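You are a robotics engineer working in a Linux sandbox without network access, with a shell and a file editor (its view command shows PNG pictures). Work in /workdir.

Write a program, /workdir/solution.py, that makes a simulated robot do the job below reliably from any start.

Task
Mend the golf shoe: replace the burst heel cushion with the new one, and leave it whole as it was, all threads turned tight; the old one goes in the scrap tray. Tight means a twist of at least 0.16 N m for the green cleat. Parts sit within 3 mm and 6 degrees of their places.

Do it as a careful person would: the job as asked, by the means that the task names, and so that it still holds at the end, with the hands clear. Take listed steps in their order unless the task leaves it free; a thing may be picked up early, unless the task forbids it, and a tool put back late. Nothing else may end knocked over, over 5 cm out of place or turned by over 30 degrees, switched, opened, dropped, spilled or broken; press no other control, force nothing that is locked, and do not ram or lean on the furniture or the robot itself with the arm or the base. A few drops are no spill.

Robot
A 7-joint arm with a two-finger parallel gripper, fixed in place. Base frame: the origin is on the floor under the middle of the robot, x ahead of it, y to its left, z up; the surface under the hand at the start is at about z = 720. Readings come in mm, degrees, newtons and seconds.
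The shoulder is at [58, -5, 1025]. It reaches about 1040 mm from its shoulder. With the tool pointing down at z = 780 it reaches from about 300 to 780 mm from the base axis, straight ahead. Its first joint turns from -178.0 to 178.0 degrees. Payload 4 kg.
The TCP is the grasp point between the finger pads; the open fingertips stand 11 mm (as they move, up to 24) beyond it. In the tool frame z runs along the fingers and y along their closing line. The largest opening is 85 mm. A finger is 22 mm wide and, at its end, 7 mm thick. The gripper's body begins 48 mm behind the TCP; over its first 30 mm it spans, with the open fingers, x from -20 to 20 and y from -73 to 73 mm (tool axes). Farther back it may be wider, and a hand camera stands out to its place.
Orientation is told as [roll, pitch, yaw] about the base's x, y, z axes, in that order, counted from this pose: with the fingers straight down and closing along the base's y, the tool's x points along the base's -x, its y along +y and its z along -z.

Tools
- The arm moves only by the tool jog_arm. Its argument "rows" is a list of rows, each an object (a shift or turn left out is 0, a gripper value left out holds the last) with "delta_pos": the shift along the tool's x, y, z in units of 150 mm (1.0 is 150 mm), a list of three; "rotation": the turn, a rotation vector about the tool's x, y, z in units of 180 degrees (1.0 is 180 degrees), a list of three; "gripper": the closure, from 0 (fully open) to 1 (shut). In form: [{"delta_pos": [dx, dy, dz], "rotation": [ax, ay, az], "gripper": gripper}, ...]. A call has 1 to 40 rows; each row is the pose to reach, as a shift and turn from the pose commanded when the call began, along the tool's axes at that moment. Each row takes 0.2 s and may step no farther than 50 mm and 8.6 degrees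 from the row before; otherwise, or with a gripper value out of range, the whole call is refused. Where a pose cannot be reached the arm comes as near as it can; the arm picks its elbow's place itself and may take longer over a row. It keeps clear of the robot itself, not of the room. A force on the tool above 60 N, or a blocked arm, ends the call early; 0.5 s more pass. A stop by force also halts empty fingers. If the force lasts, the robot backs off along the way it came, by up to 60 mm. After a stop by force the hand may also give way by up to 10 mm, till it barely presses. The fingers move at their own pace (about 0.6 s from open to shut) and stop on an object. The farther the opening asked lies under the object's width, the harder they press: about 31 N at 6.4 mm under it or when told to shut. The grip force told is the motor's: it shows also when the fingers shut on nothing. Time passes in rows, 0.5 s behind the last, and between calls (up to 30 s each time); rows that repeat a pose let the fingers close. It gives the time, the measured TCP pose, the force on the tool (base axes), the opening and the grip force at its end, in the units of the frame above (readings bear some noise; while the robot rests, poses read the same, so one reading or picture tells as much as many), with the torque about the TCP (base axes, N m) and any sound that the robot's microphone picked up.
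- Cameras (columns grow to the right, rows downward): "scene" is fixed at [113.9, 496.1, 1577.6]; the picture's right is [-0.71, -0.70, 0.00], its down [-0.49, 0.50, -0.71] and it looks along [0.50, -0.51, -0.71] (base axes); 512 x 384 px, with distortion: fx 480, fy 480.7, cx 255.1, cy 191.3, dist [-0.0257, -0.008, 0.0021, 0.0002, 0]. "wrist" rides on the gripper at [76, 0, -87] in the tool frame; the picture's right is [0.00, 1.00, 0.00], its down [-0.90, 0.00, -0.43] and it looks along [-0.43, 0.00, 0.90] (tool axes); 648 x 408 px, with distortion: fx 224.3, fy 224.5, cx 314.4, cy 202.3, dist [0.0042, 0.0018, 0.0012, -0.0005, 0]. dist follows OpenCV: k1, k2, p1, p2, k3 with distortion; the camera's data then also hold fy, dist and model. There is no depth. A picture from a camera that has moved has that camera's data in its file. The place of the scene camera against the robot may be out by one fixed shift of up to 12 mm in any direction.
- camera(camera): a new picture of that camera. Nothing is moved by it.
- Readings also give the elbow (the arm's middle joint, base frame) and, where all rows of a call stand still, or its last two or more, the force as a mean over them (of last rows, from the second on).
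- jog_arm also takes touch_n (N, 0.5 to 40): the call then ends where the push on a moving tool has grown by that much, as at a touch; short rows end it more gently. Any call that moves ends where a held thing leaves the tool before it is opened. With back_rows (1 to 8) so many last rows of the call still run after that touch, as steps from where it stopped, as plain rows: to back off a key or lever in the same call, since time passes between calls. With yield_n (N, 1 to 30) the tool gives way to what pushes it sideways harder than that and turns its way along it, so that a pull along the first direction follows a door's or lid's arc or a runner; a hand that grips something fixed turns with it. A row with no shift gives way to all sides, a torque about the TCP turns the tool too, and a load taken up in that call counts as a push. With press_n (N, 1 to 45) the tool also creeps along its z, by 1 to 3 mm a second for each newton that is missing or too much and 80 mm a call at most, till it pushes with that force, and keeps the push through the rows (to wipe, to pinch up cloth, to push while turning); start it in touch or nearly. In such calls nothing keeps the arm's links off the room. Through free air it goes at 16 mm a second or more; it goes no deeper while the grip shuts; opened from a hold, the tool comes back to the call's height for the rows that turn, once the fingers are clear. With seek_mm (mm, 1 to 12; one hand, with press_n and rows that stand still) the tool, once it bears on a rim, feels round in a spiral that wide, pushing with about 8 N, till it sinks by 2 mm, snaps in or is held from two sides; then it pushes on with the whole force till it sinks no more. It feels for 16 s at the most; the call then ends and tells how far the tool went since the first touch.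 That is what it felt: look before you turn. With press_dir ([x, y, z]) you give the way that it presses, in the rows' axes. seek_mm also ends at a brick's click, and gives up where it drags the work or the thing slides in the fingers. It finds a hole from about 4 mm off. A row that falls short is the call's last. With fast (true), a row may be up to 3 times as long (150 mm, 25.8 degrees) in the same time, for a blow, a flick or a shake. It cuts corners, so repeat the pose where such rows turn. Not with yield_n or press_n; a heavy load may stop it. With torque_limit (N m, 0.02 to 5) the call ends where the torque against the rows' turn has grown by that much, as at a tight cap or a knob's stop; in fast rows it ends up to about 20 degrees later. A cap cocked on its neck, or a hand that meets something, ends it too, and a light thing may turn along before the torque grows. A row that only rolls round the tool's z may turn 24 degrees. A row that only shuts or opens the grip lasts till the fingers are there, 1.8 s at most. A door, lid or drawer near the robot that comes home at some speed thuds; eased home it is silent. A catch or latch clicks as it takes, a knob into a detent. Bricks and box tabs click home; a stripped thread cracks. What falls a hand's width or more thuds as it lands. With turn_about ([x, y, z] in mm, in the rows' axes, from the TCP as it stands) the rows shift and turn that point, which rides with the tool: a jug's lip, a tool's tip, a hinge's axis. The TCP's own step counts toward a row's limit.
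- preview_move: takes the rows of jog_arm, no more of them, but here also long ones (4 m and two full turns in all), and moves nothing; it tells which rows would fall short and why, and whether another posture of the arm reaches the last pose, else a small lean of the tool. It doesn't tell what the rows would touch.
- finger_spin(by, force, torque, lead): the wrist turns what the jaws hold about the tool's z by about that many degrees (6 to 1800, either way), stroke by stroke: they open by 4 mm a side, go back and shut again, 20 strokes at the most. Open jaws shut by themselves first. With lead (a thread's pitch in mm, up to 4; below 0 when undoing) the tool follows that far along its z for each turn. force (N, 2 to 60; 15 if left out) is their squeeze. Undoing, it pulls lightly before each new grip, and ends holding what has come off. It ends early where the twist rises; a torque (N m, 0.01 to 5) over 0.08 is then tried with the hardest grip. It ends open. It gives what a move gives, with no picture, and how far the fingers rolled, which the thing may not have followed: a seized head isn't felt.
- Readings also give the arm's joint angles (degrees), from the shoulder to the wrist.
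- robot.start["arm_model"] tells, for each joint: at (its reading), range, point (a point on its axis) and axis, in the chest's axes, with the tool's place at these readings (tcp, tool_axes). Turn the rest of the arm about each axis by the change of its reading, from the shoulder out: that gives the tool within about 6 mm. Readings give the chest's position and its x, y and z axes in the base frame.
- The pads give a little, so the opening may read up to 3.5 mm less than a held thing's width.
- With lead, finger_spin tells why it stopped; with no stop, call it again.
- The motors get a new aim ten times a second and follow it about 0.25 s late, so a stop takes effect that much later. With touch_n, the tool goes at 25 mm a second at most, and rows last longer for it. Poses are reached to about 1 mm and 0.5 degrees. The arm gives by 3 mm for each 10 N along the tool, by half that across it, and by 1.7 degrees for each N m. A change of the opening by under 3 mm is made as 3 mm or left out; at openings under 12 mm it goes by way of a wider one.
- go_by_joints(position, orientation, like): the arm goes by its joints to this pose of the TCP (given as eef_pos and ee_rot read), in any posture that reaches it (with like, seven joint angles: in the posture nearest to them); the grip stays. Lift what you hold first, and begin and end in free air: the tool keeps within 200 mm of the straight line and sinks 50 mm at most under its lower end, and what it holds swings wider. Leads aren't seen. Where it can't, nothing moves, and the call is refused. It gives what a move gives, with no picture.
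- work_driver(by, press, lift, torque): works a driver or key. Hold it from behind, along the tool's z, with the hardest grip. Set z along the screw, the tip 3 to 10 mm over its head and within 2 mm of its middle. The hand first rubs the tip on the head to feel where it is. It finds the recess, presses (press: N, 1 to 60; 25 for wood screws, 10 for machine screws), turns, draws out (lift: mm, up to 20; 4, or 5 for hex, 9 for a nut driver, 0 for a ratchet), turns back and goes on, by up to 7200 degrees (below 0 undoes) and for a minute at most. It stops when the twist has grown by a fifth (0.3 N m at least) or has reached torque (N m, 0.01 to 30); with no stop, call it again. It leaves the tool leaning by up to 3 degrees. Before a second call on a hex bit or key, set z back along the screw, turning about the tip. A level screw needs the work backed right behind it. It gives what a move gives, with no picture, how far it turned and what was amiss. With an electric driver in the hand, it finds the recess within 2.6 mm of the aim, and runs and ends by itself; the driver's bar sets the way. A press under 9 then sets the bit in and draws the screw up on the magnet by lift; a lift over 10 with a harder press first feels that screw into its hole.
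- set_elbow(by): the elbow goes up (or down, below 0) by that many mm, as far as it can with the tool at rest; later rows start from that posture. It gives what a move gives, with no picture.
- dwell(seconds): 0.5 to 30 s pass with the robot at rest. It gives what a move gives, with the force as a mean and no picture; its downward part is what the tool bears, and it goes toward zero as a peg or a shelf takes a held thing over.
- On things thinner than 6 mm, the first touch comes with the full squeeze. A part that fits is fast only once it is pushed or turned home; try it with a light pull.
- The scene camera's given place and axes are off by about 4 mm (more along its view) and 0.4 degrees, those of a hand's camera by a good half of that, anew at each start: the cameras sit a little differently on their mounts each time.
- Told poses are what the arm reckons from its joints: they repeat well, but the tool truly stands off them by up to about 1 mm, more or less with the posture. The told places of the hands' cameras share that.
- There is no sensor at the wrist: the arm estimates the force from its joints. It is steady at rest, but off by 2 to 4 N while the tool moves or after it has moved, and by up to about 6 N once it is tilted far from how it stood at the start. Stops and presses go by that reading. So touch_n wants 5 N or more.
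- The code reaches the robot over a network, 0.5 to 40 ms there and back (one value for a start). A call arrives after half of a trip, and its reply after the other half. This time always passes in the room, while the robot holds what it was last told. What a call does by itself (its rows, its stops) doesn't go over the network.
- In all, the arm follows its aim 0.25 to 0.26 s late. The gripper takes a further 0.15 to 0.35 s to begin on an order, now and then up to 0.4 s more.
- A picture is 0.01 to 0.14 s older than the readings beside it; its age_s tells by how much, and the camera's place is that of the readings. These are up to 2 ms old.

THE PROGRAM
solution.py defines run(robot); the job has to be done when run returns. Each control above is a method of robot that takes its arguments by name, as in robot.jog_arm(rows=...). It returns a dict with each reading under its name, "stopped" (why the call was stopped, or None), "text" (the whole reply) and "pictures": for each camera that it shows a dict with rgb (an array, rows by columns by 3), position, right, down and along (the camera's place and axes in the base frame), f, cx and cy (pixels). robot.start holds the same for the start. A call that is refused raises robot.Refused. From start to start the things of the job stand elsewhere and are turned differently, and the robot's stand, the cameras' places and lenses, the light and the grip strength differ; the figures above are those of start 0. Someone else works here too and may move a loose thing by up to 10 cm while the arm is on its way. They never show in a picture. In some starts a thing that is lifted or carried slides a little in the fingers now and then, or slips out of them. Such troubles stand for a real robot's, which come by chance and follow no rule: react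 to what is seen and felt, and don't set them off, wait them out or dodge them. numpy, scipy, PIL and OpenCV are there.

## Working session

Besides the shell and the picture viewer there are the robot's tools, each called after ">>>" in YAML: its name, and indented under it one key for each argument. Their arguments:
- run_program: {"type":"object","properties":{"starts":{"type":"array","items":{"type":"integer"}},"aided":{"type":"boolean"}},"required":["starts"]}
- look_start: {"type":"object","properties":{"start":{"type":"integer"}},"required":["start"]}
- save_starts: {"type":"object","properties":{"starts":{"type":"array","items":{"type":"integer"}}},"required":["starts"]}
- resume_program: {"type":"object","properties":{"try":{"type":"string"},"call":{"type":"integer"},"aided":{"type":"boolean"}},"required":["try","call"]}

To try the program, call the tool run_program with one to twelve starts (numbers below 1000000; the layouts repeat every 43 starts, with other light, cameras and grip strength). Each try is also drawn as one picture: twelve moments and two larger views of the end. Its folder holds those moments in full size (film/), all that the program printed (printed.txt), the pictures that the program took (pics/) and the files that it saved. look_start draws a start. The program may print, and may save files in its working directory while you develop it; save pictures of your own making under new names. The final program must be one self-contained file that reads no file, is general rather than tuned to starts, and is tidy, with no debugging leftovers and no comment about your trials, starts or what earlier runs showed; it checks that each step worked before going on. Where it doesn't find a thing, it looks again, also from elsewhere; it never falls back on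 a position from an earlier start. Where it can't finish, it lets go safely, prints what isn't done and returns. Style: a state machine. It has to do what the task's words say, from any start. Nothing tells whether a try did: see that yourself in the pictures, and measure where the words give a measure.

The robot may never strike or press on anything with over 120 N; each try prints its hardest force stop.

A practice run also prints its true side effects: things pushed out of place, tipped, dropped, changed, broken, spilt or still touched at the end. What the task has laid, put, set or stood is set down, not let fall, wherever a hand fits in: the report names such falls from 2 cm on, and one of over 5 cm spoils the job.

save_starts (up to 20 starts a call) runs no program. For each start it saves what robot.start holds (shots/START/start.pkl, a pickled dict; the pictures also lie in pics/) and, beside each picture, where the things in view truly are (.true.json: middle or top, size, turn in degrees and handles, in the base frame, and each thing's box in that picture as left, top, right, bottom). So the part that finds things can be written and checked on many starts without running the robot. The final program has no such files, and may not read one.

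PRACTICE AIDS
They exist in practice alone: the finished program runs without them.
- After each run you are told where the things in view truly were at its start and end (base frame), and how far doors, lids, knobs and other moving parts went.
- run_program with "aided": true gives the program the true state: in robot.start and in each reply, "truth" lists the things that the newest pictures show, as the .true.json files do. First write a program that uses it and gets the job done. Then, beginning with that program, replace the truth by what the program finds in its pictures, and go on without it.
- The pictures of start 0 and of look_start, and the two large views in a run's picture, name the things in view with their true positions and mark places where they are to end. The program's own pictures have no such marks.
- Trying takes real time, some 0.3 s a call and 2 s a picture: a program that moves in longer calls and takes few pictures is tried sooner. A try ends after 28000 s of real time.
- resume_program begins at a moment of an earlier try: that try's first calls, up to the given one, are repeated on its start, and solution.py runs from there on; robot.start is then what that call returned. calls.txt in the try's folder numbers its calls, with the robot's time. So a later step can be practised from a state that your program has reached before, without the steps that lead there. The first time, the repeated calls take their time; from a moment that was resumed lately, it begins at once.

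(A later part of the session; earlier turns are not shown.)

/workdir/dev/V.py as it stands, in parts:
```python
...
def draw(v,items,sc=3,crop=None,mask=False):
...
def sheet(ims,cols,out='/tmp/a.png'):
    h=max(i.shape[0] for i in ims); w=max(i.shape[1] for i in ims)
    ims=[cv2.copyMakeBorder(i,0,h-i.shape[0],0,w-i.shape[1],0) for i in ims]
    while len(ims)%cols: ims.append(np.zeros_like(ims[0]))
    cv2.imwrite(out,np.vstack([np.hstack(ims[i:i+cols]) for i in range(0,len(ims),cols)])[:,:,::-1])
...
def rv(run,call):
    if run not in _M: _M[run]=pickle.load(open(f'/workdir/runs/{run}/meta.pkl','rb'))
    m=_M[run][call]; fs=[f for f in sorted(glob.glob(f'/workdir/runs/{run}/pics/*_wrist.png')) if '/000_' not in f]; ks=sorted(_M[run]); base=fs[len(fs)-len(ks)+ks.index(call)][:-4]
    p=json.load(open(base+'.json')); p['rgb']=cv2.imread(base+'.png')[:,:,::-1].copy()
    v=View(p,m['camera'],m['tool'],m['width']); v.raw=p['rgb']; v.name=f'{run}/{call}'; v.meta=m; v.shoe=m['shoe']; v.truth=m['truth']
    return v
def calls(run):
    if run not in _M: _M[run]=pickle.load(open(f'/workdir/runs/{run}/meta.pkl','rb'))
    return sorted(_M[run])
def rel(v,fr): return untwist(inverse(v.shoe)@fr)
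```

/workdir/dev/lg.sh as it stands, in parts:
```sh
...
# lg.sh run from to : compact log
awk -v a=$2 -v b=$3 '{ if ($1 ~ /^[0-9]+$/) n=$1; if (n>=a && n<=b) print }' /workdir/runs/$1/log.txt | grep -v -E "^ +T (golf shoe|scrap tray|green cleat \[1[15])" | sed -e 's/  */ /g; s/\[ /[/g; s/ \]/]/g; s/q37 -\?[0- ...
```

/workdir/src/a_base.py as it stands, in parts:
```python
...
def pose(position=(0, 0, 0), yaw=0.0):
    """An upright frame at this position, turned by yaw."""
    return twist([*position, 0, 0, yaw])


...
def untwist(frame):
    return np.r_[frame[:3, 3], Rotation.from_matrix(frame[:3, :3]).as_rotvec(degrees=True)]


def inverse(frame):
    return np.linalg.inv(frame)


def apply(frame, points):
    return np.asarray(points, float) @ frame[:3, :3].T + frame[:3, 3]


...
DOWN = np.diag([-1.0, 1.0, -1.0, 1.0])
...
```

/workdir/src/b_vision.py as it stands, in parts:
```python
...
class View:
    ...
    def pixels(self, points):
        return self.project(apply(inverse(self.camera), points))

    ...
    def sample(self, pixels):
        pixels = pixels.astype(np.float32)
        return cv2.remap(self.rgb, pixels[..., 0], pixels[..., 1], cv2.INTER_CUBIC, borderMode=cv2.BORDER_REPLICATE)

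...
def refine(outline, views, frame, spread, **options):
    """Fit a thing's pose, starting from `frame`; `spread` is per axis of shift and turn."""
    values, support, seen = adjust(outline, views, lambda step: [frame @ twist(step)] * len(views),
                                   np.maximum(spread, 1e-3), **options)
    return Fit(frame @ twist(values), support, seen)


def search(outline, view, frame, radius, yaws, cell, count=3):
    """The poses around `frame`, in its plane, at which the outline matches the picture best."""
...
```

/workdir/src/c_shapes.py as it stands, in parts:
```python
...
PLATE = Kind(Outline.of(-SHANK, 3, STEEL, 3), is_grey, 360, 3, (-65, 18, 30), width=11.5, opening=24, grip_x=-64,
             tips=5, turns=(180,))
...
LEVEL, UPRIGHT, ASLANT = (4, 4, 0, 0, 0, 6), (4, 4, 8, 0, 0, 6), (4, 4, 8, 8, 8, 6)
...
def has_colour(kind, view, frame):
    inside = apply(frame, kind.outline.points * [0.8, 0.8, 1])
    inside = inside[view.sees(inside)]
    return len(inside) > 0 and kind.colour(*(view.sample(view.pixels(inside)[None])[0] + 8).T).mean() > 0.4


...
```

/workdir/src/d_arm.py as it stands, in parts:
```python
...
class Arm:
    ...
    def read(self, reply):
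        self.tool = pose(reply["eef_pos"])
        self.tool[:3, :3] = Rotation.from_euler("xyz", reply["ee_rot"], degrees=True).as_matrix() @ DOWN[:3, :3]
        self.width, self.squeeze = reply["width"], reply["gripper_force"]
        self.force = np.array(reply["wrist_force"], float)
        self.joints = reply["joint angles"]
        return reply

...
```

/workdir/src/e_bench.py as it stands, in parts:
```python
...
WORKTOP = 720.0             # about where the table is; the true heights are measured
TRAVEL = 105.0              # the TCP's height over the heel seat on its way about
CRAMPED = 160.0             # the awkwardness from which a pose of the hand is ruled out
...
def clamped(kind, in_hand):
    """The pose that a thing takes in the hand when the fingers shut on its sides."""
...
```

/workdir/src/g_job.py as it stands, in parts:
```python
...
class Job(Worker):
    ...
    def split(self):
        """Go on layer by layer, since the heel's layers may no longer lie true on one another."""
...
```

View /tmp/a.png

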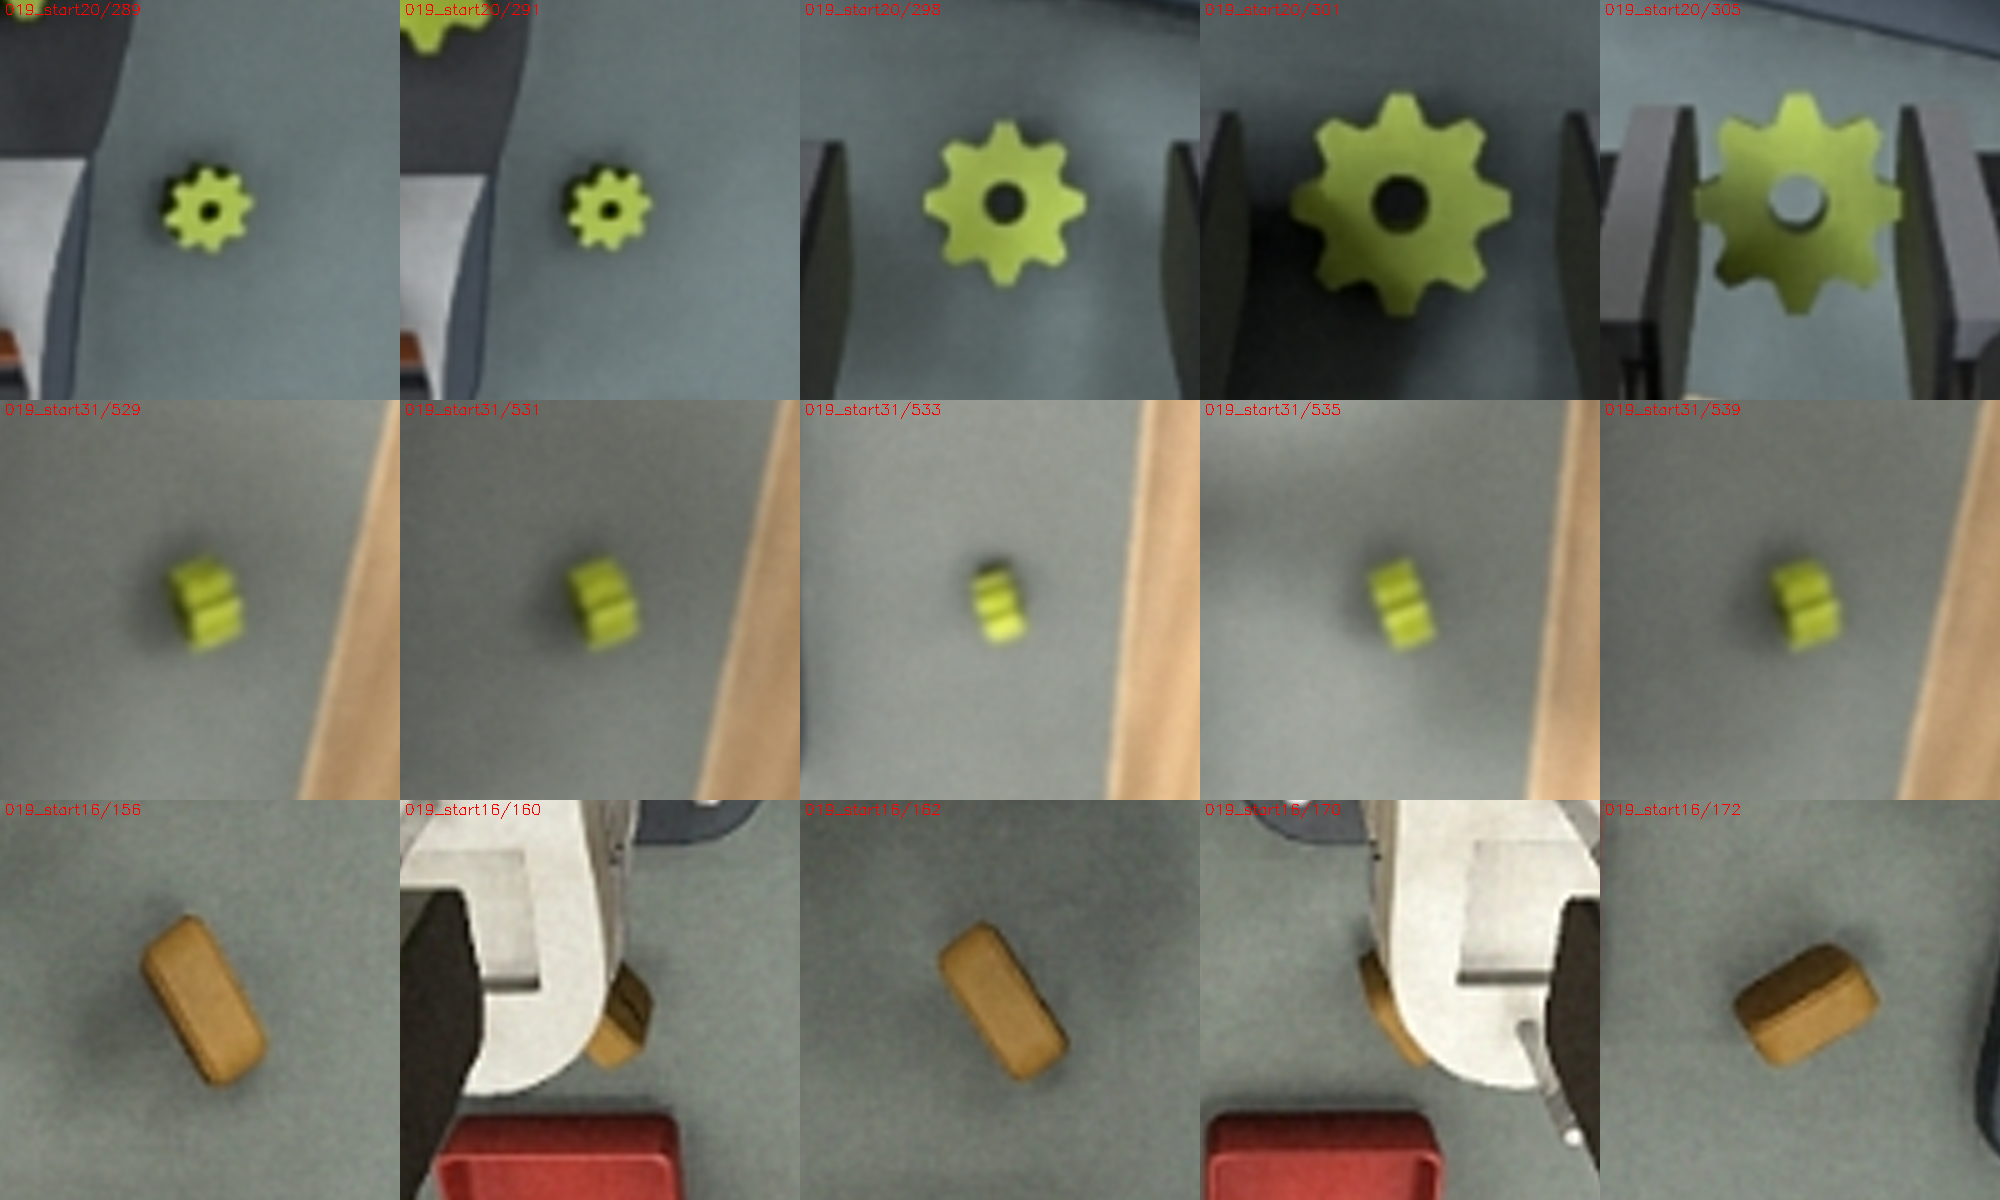

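```bash
cd /workdir && g() { awk '/^== split/{p=1} p' runs/019_start$1/log.txt | grep -v -E "picture|watch_shoe|golf shoe|scrap tray|green cleat|cushion|begin_task" | grep -E "^==|spot| T |touch_n|force|TOUCH| jog 1 .* w [0-9.]+ [1-9][0-9]" | sed -e 's/  */ /g; s/\[ /[/g; s/ \]/]/g; s/q37 -\?[0-9]* //; s/(call.*//; s/the heel//' | sed -E 's/(\.[0-9])[0-9]([] ])/\1\2/g' | cut -c1-200 | head -$2; }; g 1 42; echo; g 28 46; cat > /tmp/s.py <<'E'
exec(open('/workdir/dev/V.py').read())
import re
ims=[]
for s,ks in ((1,(2,4,5,-1)),(28,(2,4,7,-1)),(13,(2,3,4,-1))):
    r=f'019_start{s}'; c0=int(re.search(r'== split.*?call (\d+)',open(f'/workdir/runs/{r}/log.txt').read()).group(1)); c=[k for k in calls(r) if k>=c0]
    for k in ks: ims.append(draw(rv(r,c[k]),[],sc=1)[:330,90:560])
sheet(ims,4)
E
python3 /tmp/s.py
```

```text
== split 's three layers 
 T orange heel wedge [59.5 -85.2 -114.3] -93.0 19
 T grey shank plate [68.5 -126.2 -113.3] -107.0 18
 T black heel tread [46.5 -152.2 -117.3] -82.0 17
== locate  tread 
 T orange heel wedge [59.5 -85.2 -114.3] -93.0 19
 T grey shank plate [68.5 -126.2 -113.3] -107.0 18
 T black heel tread [46.5 -152.2 -117.3] -82.0 17
 spot r260 n1 A [47.5 -150.6 -121.8 11.7 3.1 7.8] sup 0.8 seen 1.00
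 spot r260 n1 A [48.7 -150.4 -118.3 16.2 1.4 8.0] sup 0.9 seen 1.00
== approach  tread 
 spot r25 n2 U None
 spot r25 n2 A [47.2 -151.0 -120.6 17.4 1.6 8.2] sup 0.9 seen 0.92
== grasp  tread 
92 307s jog 4 {'touch_n': 6.0} [483.3 -41.5 764.7] [-0.1 0.2 98.5] F [-1.3 1. 3.7] w 70.4 0.5 -60 
 spot r4 n1 A [46.7 -151.2 -121.1 16.0 1.7 8.5] sup 0.8 seen 1.00
94 309s jog 1 [483.2 -42.1 769.] [0.1 0.2 98.2] F [-1.6 -1. 1.2] w 0.0 27.0 -60 stopped in row 1: the held thing left the tool; the commanded pose is now the measured one
== locate  tread 
 T orange heel wedge [59.4 -85.1 -114.3] -93.0 19
 T grey shank plate [68.4 -132.1 -114.3] -104.0 16
 T black heel tread [50.4 -178.1 -124.3] -83.0 12
 spot r260 n1 A [51.5 -177.6 -127.7 2.3 -1.4 6.9] sup 0.9 seen 1.00
 spot r260 n1 A [51.6 -177.5 -127.1 5.3 -1.2 6.9] sup 0.9 seen 1.00
== approach  tread 
 spot r25 n2 U None
 spot r25 n2 A [51.0 -178.2 -128.8 10.2 -1.2 7.1] sup 0.9 seen 0.92
== grasp  tread 
109 326s jog 4 {'touch_n': 6.0} [456.4 -46.2 756.4] [-0.2 0.1 97.] F [-2. 0.6 3.9] w 70.4 0.7 -58 
 spot r4 n1 A [51.3 -178.1 -129.1 9.6 -0.8 6.8] sup 0.9 seen 1.00
111 328s jog 1 [461. -45.3 762.8] [-0.5 0.3 97.] F [0.6 2.1 13.4] w 20.4 36.8 -58 
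== locate  tread 
 T orange heel wedge [59.4 -85.5 -114.3] -93.0 19
 T grey shank plate [67.4 -133.5 -115.3] -103.0 16
 T black heel tread [52.4 -200.5 -129.3] -85.0 14
 spot r260 n1 A [53.5 -199.7 -133.8 8.5 -0.9 5.1] sup 1.0 seen 1.00
 spot r260 n1 A [53.7 -199.6 -132.4 10.4 -1.6 5.2] sup 1.0 seen 1.00
== approach  tread 
 spot r25 n2 U None
 spot r25 n2 A [53.0 -200.4 -133.7 13.5 -1.4 5.4] sup 0.9 seen 0.92
== grasp  tread 
126 345s jog 4 {'touch_n': 6.0} [434. -47.7 750.7] [0.1 -0.1 95.1] F [-2.6 1.1 1.5] w 70.0 0.2 -56 
 spot r4 n1 A [53.0 -200.5 -133.8 12.9 -1.2 5.5] sup 0.9 seen 1.00

== split 's three layers 
 T orange heel wedge [40.8 -71. -110.5] -92.0 27
 T grey shank plate [62.9 -110. -113.5] -90.0 22
 T black heel tread [41.9 -115. -114.5] -90.0 22
== locate  tread 
 T orange heel wedge [40.8 -71. -110.5] -92.0 27
 T grey shank plate [62.9 -110. -113.5] -90.0 22
 T black heel tread [41.9 -115. -114.5] -90.0 22
 spot r260 n1 A [44.5 -114.5 -119.3 15.1 1.4 -0.7] sup 0.9 seen 1.00
 spot r260 n1 A [45.4 -114.6 -116.8 18.9 0.1 -0.6] sup 0.9 seen 1.00
== approach  tread 
84 308s jog 20 {'touch_n': 20} [518.5 159.6 866.3] [-0.1 0.1 89.3] F [-0.2 0.7 1.1] w 70.4 0.0 -96 
85 310s jog 11 {'touch_n': 20} [518.3 159.7 812.4] [-0.1 0.1 89.3] F [0. 0.4 0.4] w 70.4 0.0 -94 
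88 314s jog 12 {'touch_n': 20} [518. 159.7 811.7] [-0.1 0.1 89.3] F [-0.3 1.2 0.6] w 70.4 0.0 -94 
 spot r25 n2 U None
 spot r25 n2 A [43.3 -114.5 -119. 21.1 -0.5 -0.3] sup 0.9 seen 0.92
== grasp  tread 
90 316s jog 6 {'touch_n': 20} [518.1 161.5 781.8] [-0.1 0.1 89.3] F [1. 1.8 0.1] w 70.4 0.0 -93 
91 318s jog 4 {'touch_n': 6.0} [517.8 161.7 771.1] [-0.2 0.1 89.3] F [-0.5 1. 2.3] w 70.4 0.1 -93 stopped in row 4: TOUCH
== locate  tread 
 T orange heel wedge [41.2 -71.1 -110.5] -92.0 27
 T grey shank plate [63.2 -110. -113.5] -90.0 22
 T black heel tread [42.2 -115.1 -114.5] -90.0 22
 spot r260 n1 A [44.4 -115.1 -122.6 1.4 9.7 -0.9] sup 0.9 seen 1.00
 spot r260 n1 A [44.8 -114.9 -121.4 3.4 8.9 -1.0] sup 0.8 seen 1.00
== approach  tread 
100 337s jog 20 {'touch_n': 20} [517.7 160.5 867.7] [-0.2 -0.1 -91.] F [-0.4 1.6 1.2] w 70.4 0.1 59 
101 340s jog 13 {'touch_n': 20} [517.7 160.5 804.3] [-0.2 -0.1 -91.] F [0. 1.4 2.] w 70.4 0.1 57 
104 344s jog 12 {'touch_n': 20} [518.1 160.7 804.3] [-0.2 -0.1 -91.] F [-0.5 1.3 0.1] w 70.4 0.0 57 
 spot r25 n2 U None
 spot r25 n2 A [42.9 -114.7 -119.0 22.3 0.0 -0.3] sup 0.8 seen 0.91
== approach  tread 
109 357s jog 20 {'touch_n': 20} [517.6 162.6 868.7] [-0.1 -0.1 89.6] F [0. 0.8 0.8] w 70.4 0.1 -96 
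110 360s jog 12 {'touch_n': 20} [518.4 162.2 809.8] [-0.1 -0.1 89.6] F [0.6 0.4 0.7] w 70.4 0.1 -94 
113 365s jog 12 {'touch_n': 20} [518.1 162. 811.] [-0.2 -0.1 89.6] F [0.1 1.4 0.3] w 70.4 0.2 -94 
 spot r25 n2 U None
 spot r25 n2 A [43.6 -114.5 -118.4 22.3 -0.7 -0.1] sup 0.9 seen 0.93
== grasp  tread 
115 367s jog 6 {'touch_n': 20} [517.7 161.1 782.7] [-0.1 -0.1 89.5] F [0.9 1.3 0.2] w 70.4 0.1 -92 
116 369s jog 4 {'touch_n': 6.0} [518.8 161.7 771.7] [-0.1 -0.1 89.6] F [-0.4 1. 1.8] w 70.4 0.1 -92 stopped in row 4: TOUCH
== locate  tread 
 T orange heel wedge [41.2 -71. -110.5] -92.0 27
 T grey shank plate [63.2 -109.9 -113.5] -90.0 22
 T black heel tread [42.2 -115. -114.5] -90.0 22
 spot r260 n1 A [44.5 -116.2 -121.5 -5.2 9.8 -0.2] sup 0.9 seen 1.00
 spot r260 n1 A [44.7 -116.1 -120.8 -2.8 9.3 -0.4] sup 0.9 seen 1.00
```

View /tmp/a.png

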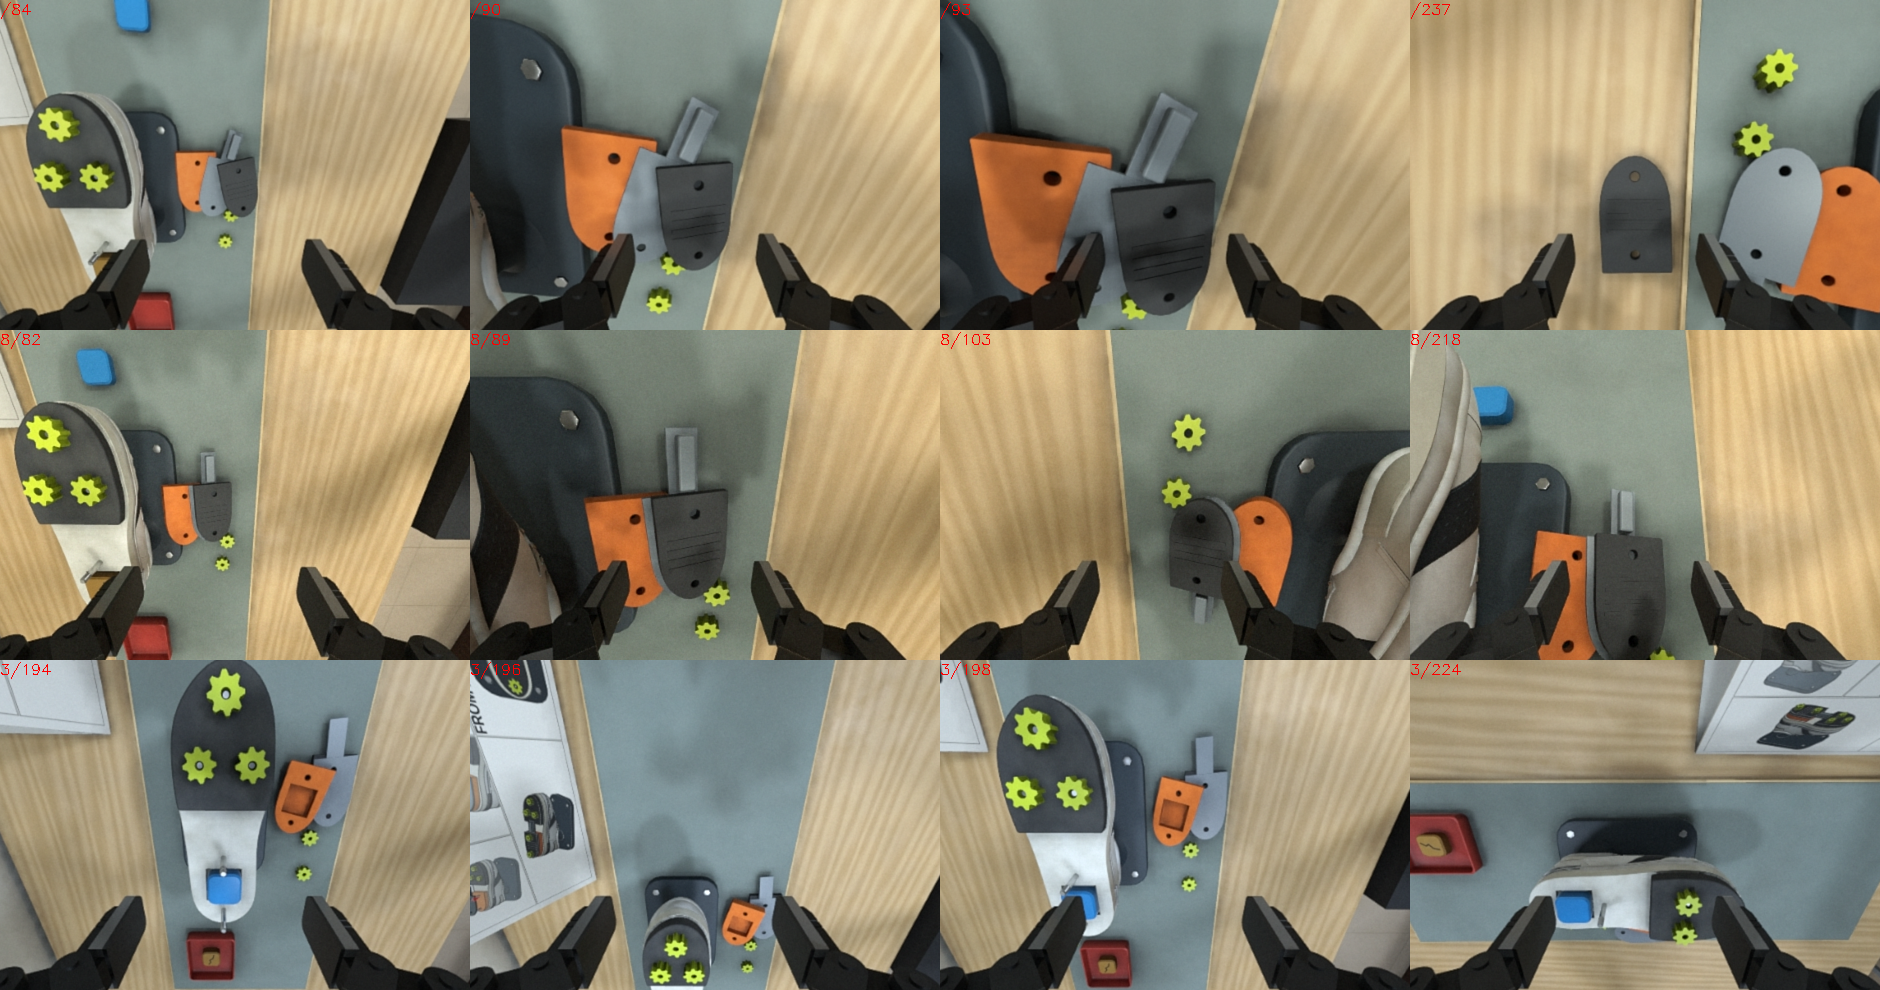

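```bash
cd /workdir && n=$(grep -n -i -E "above 60|force on the tool" runs/019_start1/log.txt | head -1 | cut -d: -f1); sed -n "$((n-12)),$((n+3))p" runs/019_start1/log.txt | grep -v picture | sed -e 's/  */ /g' | cut -c1-260; echo ...; tail -22 runs/019_start1/log.txt | grep -v -E "picture| T " | sed -e 's/  */ /g' | cut -c1-200; grep -n "T black heel" runs/019_start1/log.txt | tail -8 | sed -e 's/  */ /g'; echo; awk '/^== approach the shank/{n++} n>=2 && n<4' runs/019_start31/log.txt | grep -E "^==|spot|touch_n| w 1[0-9]" | sed -e 's/  */ /g' | cut -c1-150 | head -16
```

```text
169 403s jog 7 [413.4 -48.9 791.3] [ 0. 0. -86.8] F [-0.9 0.2 1.4] w 70.4 0.1 q37 1 103 
170 404s jog 2 [446.6 -11.8 816.5] [ 0. 0. -86.8] F [-1. -0.5 -0.5] w 70.4 0.0 q37 2 97 
172 405s jog 2 [414. -49.4 790.8] [ 0.1 0.1 -86.8] F [-0.5 1.6 0.7] w 70.4 0.1 q37 1 103 
 spot r25 n2 U [ 52.92 -220.18 -140.07 -0. -0. 3.14] sup 0.98 seen 0.92
 spot r25 n2 A [ 52.92 -220.16 -140.09 0.28 -0.04 3.16] sup 0.98 seen 0.92
== grasp the heel tread (call 173, real 850)
174 406s jog 2 [412.4 -47.8 760.1] [ -0.3 -0.3 -87.3] F [-0.1 0.1 1.4] w 70.4 0.1 q37 1 101 
175 408s jog 4 {'touch_n': 6.0} [415.2 -47.7 745.7] [ 0.5 0. -87.3] F [-1.6 0.6 6.5] w 70.8 1.2 q37 0 102 
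 spot r4 n1 A [ 52.57 -220.24 -139.99 0.17 0.81 2.99] sup 0.98 seen 1.00
177 409s jog 1 [420.3 -48.6 751.9] [ 0.6 0.2 -87.3] F [-0.8 1.5 4.2] w 0.0 0.0 q37 0 102 stopped in row 1: the force on the tool passed its limit at 60 N (the readings are from after the stop); the commanded pose is now the measured one stops so far: 1, the ha
178 410s jog 1 [419.8 -48.1 752.1] [ 0.6 0.2 -87.3] F [-0.6 0.6 -0.8] w 70.8 0.1 q37 0 102 stops so far: 1, the hardest at 60 N
== locate the heel tread (call 178, real 858)
 T new cushion [ 263.3 -24.1 -122.3] 176.0 0
...
226 477s jog 5 [634.8 -34.1 963.4] [ 0.6 0. 90. ] F [-1.1 1.3 -0.6] w 85.2 0.2 q37 38 -70 stops so far: 1, the hardest at 60 N
227 478s jog 1 [634.1 -34. 963.9] [ 0.3 0.1 90.1] F [-0.6 1.6 -0.3] w 85.2 0.1 q37 38 -70 stops so far: 1, the hardest at 60 N
 watch_shoe True [633.3 15.07 860.35] -90.04
229 481s jog 5 [410.7 -45.3 975.4] [ 0.2 -0.1 90. ] F [-1.1 1.4 -1.4] w 85.2 0.1 q37 45 -70 stops so far: 1, the hardest at 60 N
 spot r260 n1 A [ 54.37 -223.84 -138.92 -0.07 -1.71 1.78] sup 1.00 seen 1.00
 spot r260 n1 A [ 54.62 -223.88 -137.92 -0.68 -2.57 1.76] sup 1.00 seen 1.00
== approach the heel tread (call 230, real 955)
231 488s jog 20 [409.6 -50.7 968.8] [ 0. 12.5 -156.4] F [ 0. 1.7 -0.2] w 70.0 0.1 q37 30 50 stops so far: 1, the hardest at 60 N
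232 491s jog 12 [409.4 -54. 964.5] [ 0. 20. -88.1] F [-1.9 -0.3 -0.7] w 70.0 0.1 q37 26 134 stops so far: 1, the hardest at 60 N
233 493s jog 7 [409.7 -53.7 790.8] [ -0.1 20. -88.3] F [-2.3 1.8 -0.1] w 70.0 0.1 q37 19 154 stops so far: 1, the hardest at 60 N
234 494s jog 2 [444.2 -28.8 826.6] [ -0.1 19.9 -88.3] F [-2.2 1.2 -0.4] w 70.0 0.0 q37 20 144 stops so far: 1, the hardest at 60 N
236 495s jog 2 [409.6 -54.3 790.8] [ 0. 20.1 -88.3] F [-1.2 2. 0.7] w 70.0 0.0 q37 18 154 stops so far: 1, the hardest at 60 N
 spot r25 n2 U [ 53.55 -224.1 -140.28 -0. -0. 1.86] sup 0.90 seen 0.90
 spot r25 n2 A [ 53.48 -224.12 -140.92 -0.24 -1.94 1.85] sup 0.90 seen 0.90
== grasp the heel tread (call 237, real 969)
238 496s jog 2 [409.3 -53.2 761.1] [ -0.1 20. -88.3] F [-2. 1. 0.8] w 70.0 0.0 q37 16 158 stops so far: 1, the hardest at 60 N
239 498s jog 4 {'touch_n': 6.0} [411.3 -52.6 749.1] [ 0.3 20. -88.2] F [-3. -0.6 1.4] w 70.0 0.3 q37 15 160 stopped in row 4: TOUCH stops so far: 1, the hardest at 60 N
240 500s jog 7 [409.8 -53. 965.3] [ 0.3 19.9 -88.2] F [-1.5 0.5 -2.2] w 70.0 0.0 q37 25 133 stops so far: 1, the hardest at 60 N
237: T black heel tread [ 52.4 -200.5 -129.3] -85.0 14
274: T black heel tread [ 52.4 -219.5 -136.3] -86.0 0
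311: T black heel tread [ 52.5 -219.3 -136.3] -87.0 0
344: T black heel tread [ 52.5 -219.2 -136.3] -87.0 0
382: T black heel tread [ 53.4 -220.2 -136.3] -88.0 0
420: T black heel tread [ 53.3 -223.2 -136.3] -88.0 0
453: T black heel tread [ 53.4 -223.2 -136.3] -88.0 0
486: T black heel tread [ 53.5 -223.2 -136.3] -88.0 0

== approach the shank plate (call 253, real 980)
 spot r25 n2 U [-111.83 -70.5 -130.66 -0. -0. -0.34] sup 0.71 seen 0.90
 spot r25 n2 A [-111.68 -70.49 -130.92 0.83 0.76 -0.32] sup 0.71 seen 0.90
== grasp the shank plate (call 260, real 988)
262 540s jog 3 {'touch_n': 6.0} [615. -8.7 758.9] [ 0.1 0. 89.3] F [0. 0.9 1.2] w 24.1 0.0 q37 8 -83 
 spot r4 n1 A None
== locate the shank plate (call 263, real 992)
 spot r260 n1 A [-111.51 -70.22 -129.48 0.08 -0.93 0.03] sup 0.82 seen 1.00
 spot r260 n1 A [-110.39 -70.29 -123.07 -0.33 -3.96 -0.06] sup 0.86 seen 1.00
== approach the shank plate (call 269, real 1003)
 spot r25 n2 U [-111.63 -70.48 -130.96 -0. -0. -0.22] sup 0.67 seen 0.90
 spot r25 n2 A [-111.51 -70.44 -131.29 -0.1 0.89 -0.14] sup 0.66 seen 0.90
== grasp the shank plate (call 275, real 1010)
277 557s jog 3 {'touch_n': 6.0} [615.1 -8.9 759.8] [-0.1 0.2 89.4] F [0.8 1.8 2.1] w 24.1 0.1 q37 10 -82 
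 spot r4 n1 A None
== locate the shank plate (call 278, real 1014)
```

```bash
cd /workdir && cat > /tmp/s.py <<'E'
exec(open('/workdir/dev/V.py').read())
np.set_printoptions(precision=1,suppress=True)
ims=[]
for r,k in (('019_start31',259),('019_start31',263),('018_start26',265)):
    if k not in calls(r): k=min(calls(r),key=lambda c:abs(c-k))
    v=rv(r,k); t=[t for t in v.truth if t['name']=='grey shank plate'][0]
    fr=pose(t['centre'],t['yaw'])@pose((-21.5,0,-6),180)
    f=refine(PLATE.outline,[v],fr,ASLANT); print(rel(v,f.pose),f.support,has_colour(PLATE,v,f.pose),v.sample(v.pixels(apply(f.pose,[[[0,10,3.],[20,-10,3],[0,45,0],[0,-45,0]]])))+8)
    ims.append(draw(v,[(PLATE.outline,f.pose)],sc=2,crop=(220,0,420,290)))
for r,k in (('019_start5',315),('019_start5',318),('019_start12',410)):
    v=rv(r,k); t=[t for t in v.truth if t['name']=='grey shank plate'][0]
    fr=v.tool@DOWN@pose((-64,0,-29.8),0)@pose(yaw=0)
    fr=v.tool@v.meta['in_hand']
    ih=clamped(PLATE,DOWN@pose((64,0,-29.8),180)@pose((0,0,0)))
    ih=DOWN@pose((-64,0,-29.8),180)
    f=refine(PLATE.outline,[v],v.tool@ih,(3,1,.3,.3,.3,3),reaches=(6,4,3,2,2,1.5)); print(untwist(DOWN@inverse(v.tool)@f.pose@pose(yaw=180)),f.support)
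    ims.append(draw(v,[(PLATE.outline,f.pose)],sc=2,crop=(220,0,420,290)))
sheet(ims,6)
E
python3 /tmp/s.py
```

```text
[-111.4  -70.5 -130.4    0.4    0.3   -0.2] 0.8873239436619719 True [[[133.1 134.8 137.8]
  [141.6 142.8 145.5]
  [133.8 138.9 131.6]
  [ 89.4  92.8  86.7]]]
[-111.9  -70.5 -130.7    0.3   -0.2   -0.3] 0.5189873417721519 True [[[144.8 146.3 149.7]
  [161.1 162.  166.2]
  [123.9 128.6 121.3]
  [136.5 141.3 134.4]]]
[-111.5  -69.2 -130.    -1.     1.     0.4] 0.6496815286624203 True [[[118.5 129.7 136.2]
  [148.7 162.4 172.6]
  [103.3 116.1 113.2]
  [136.  148.8 144.3]]]
[-63.8   0.1 -29.7  -0.   -0.   -0.1] 0.6439393939393939
[-63.7   0.2 -29.6   0.   -0.   -0.1] 0.7878787878787878
[-63.6  -0.1 -29.7  -0.   -0.   -0.3] 0.6307692307692307
```

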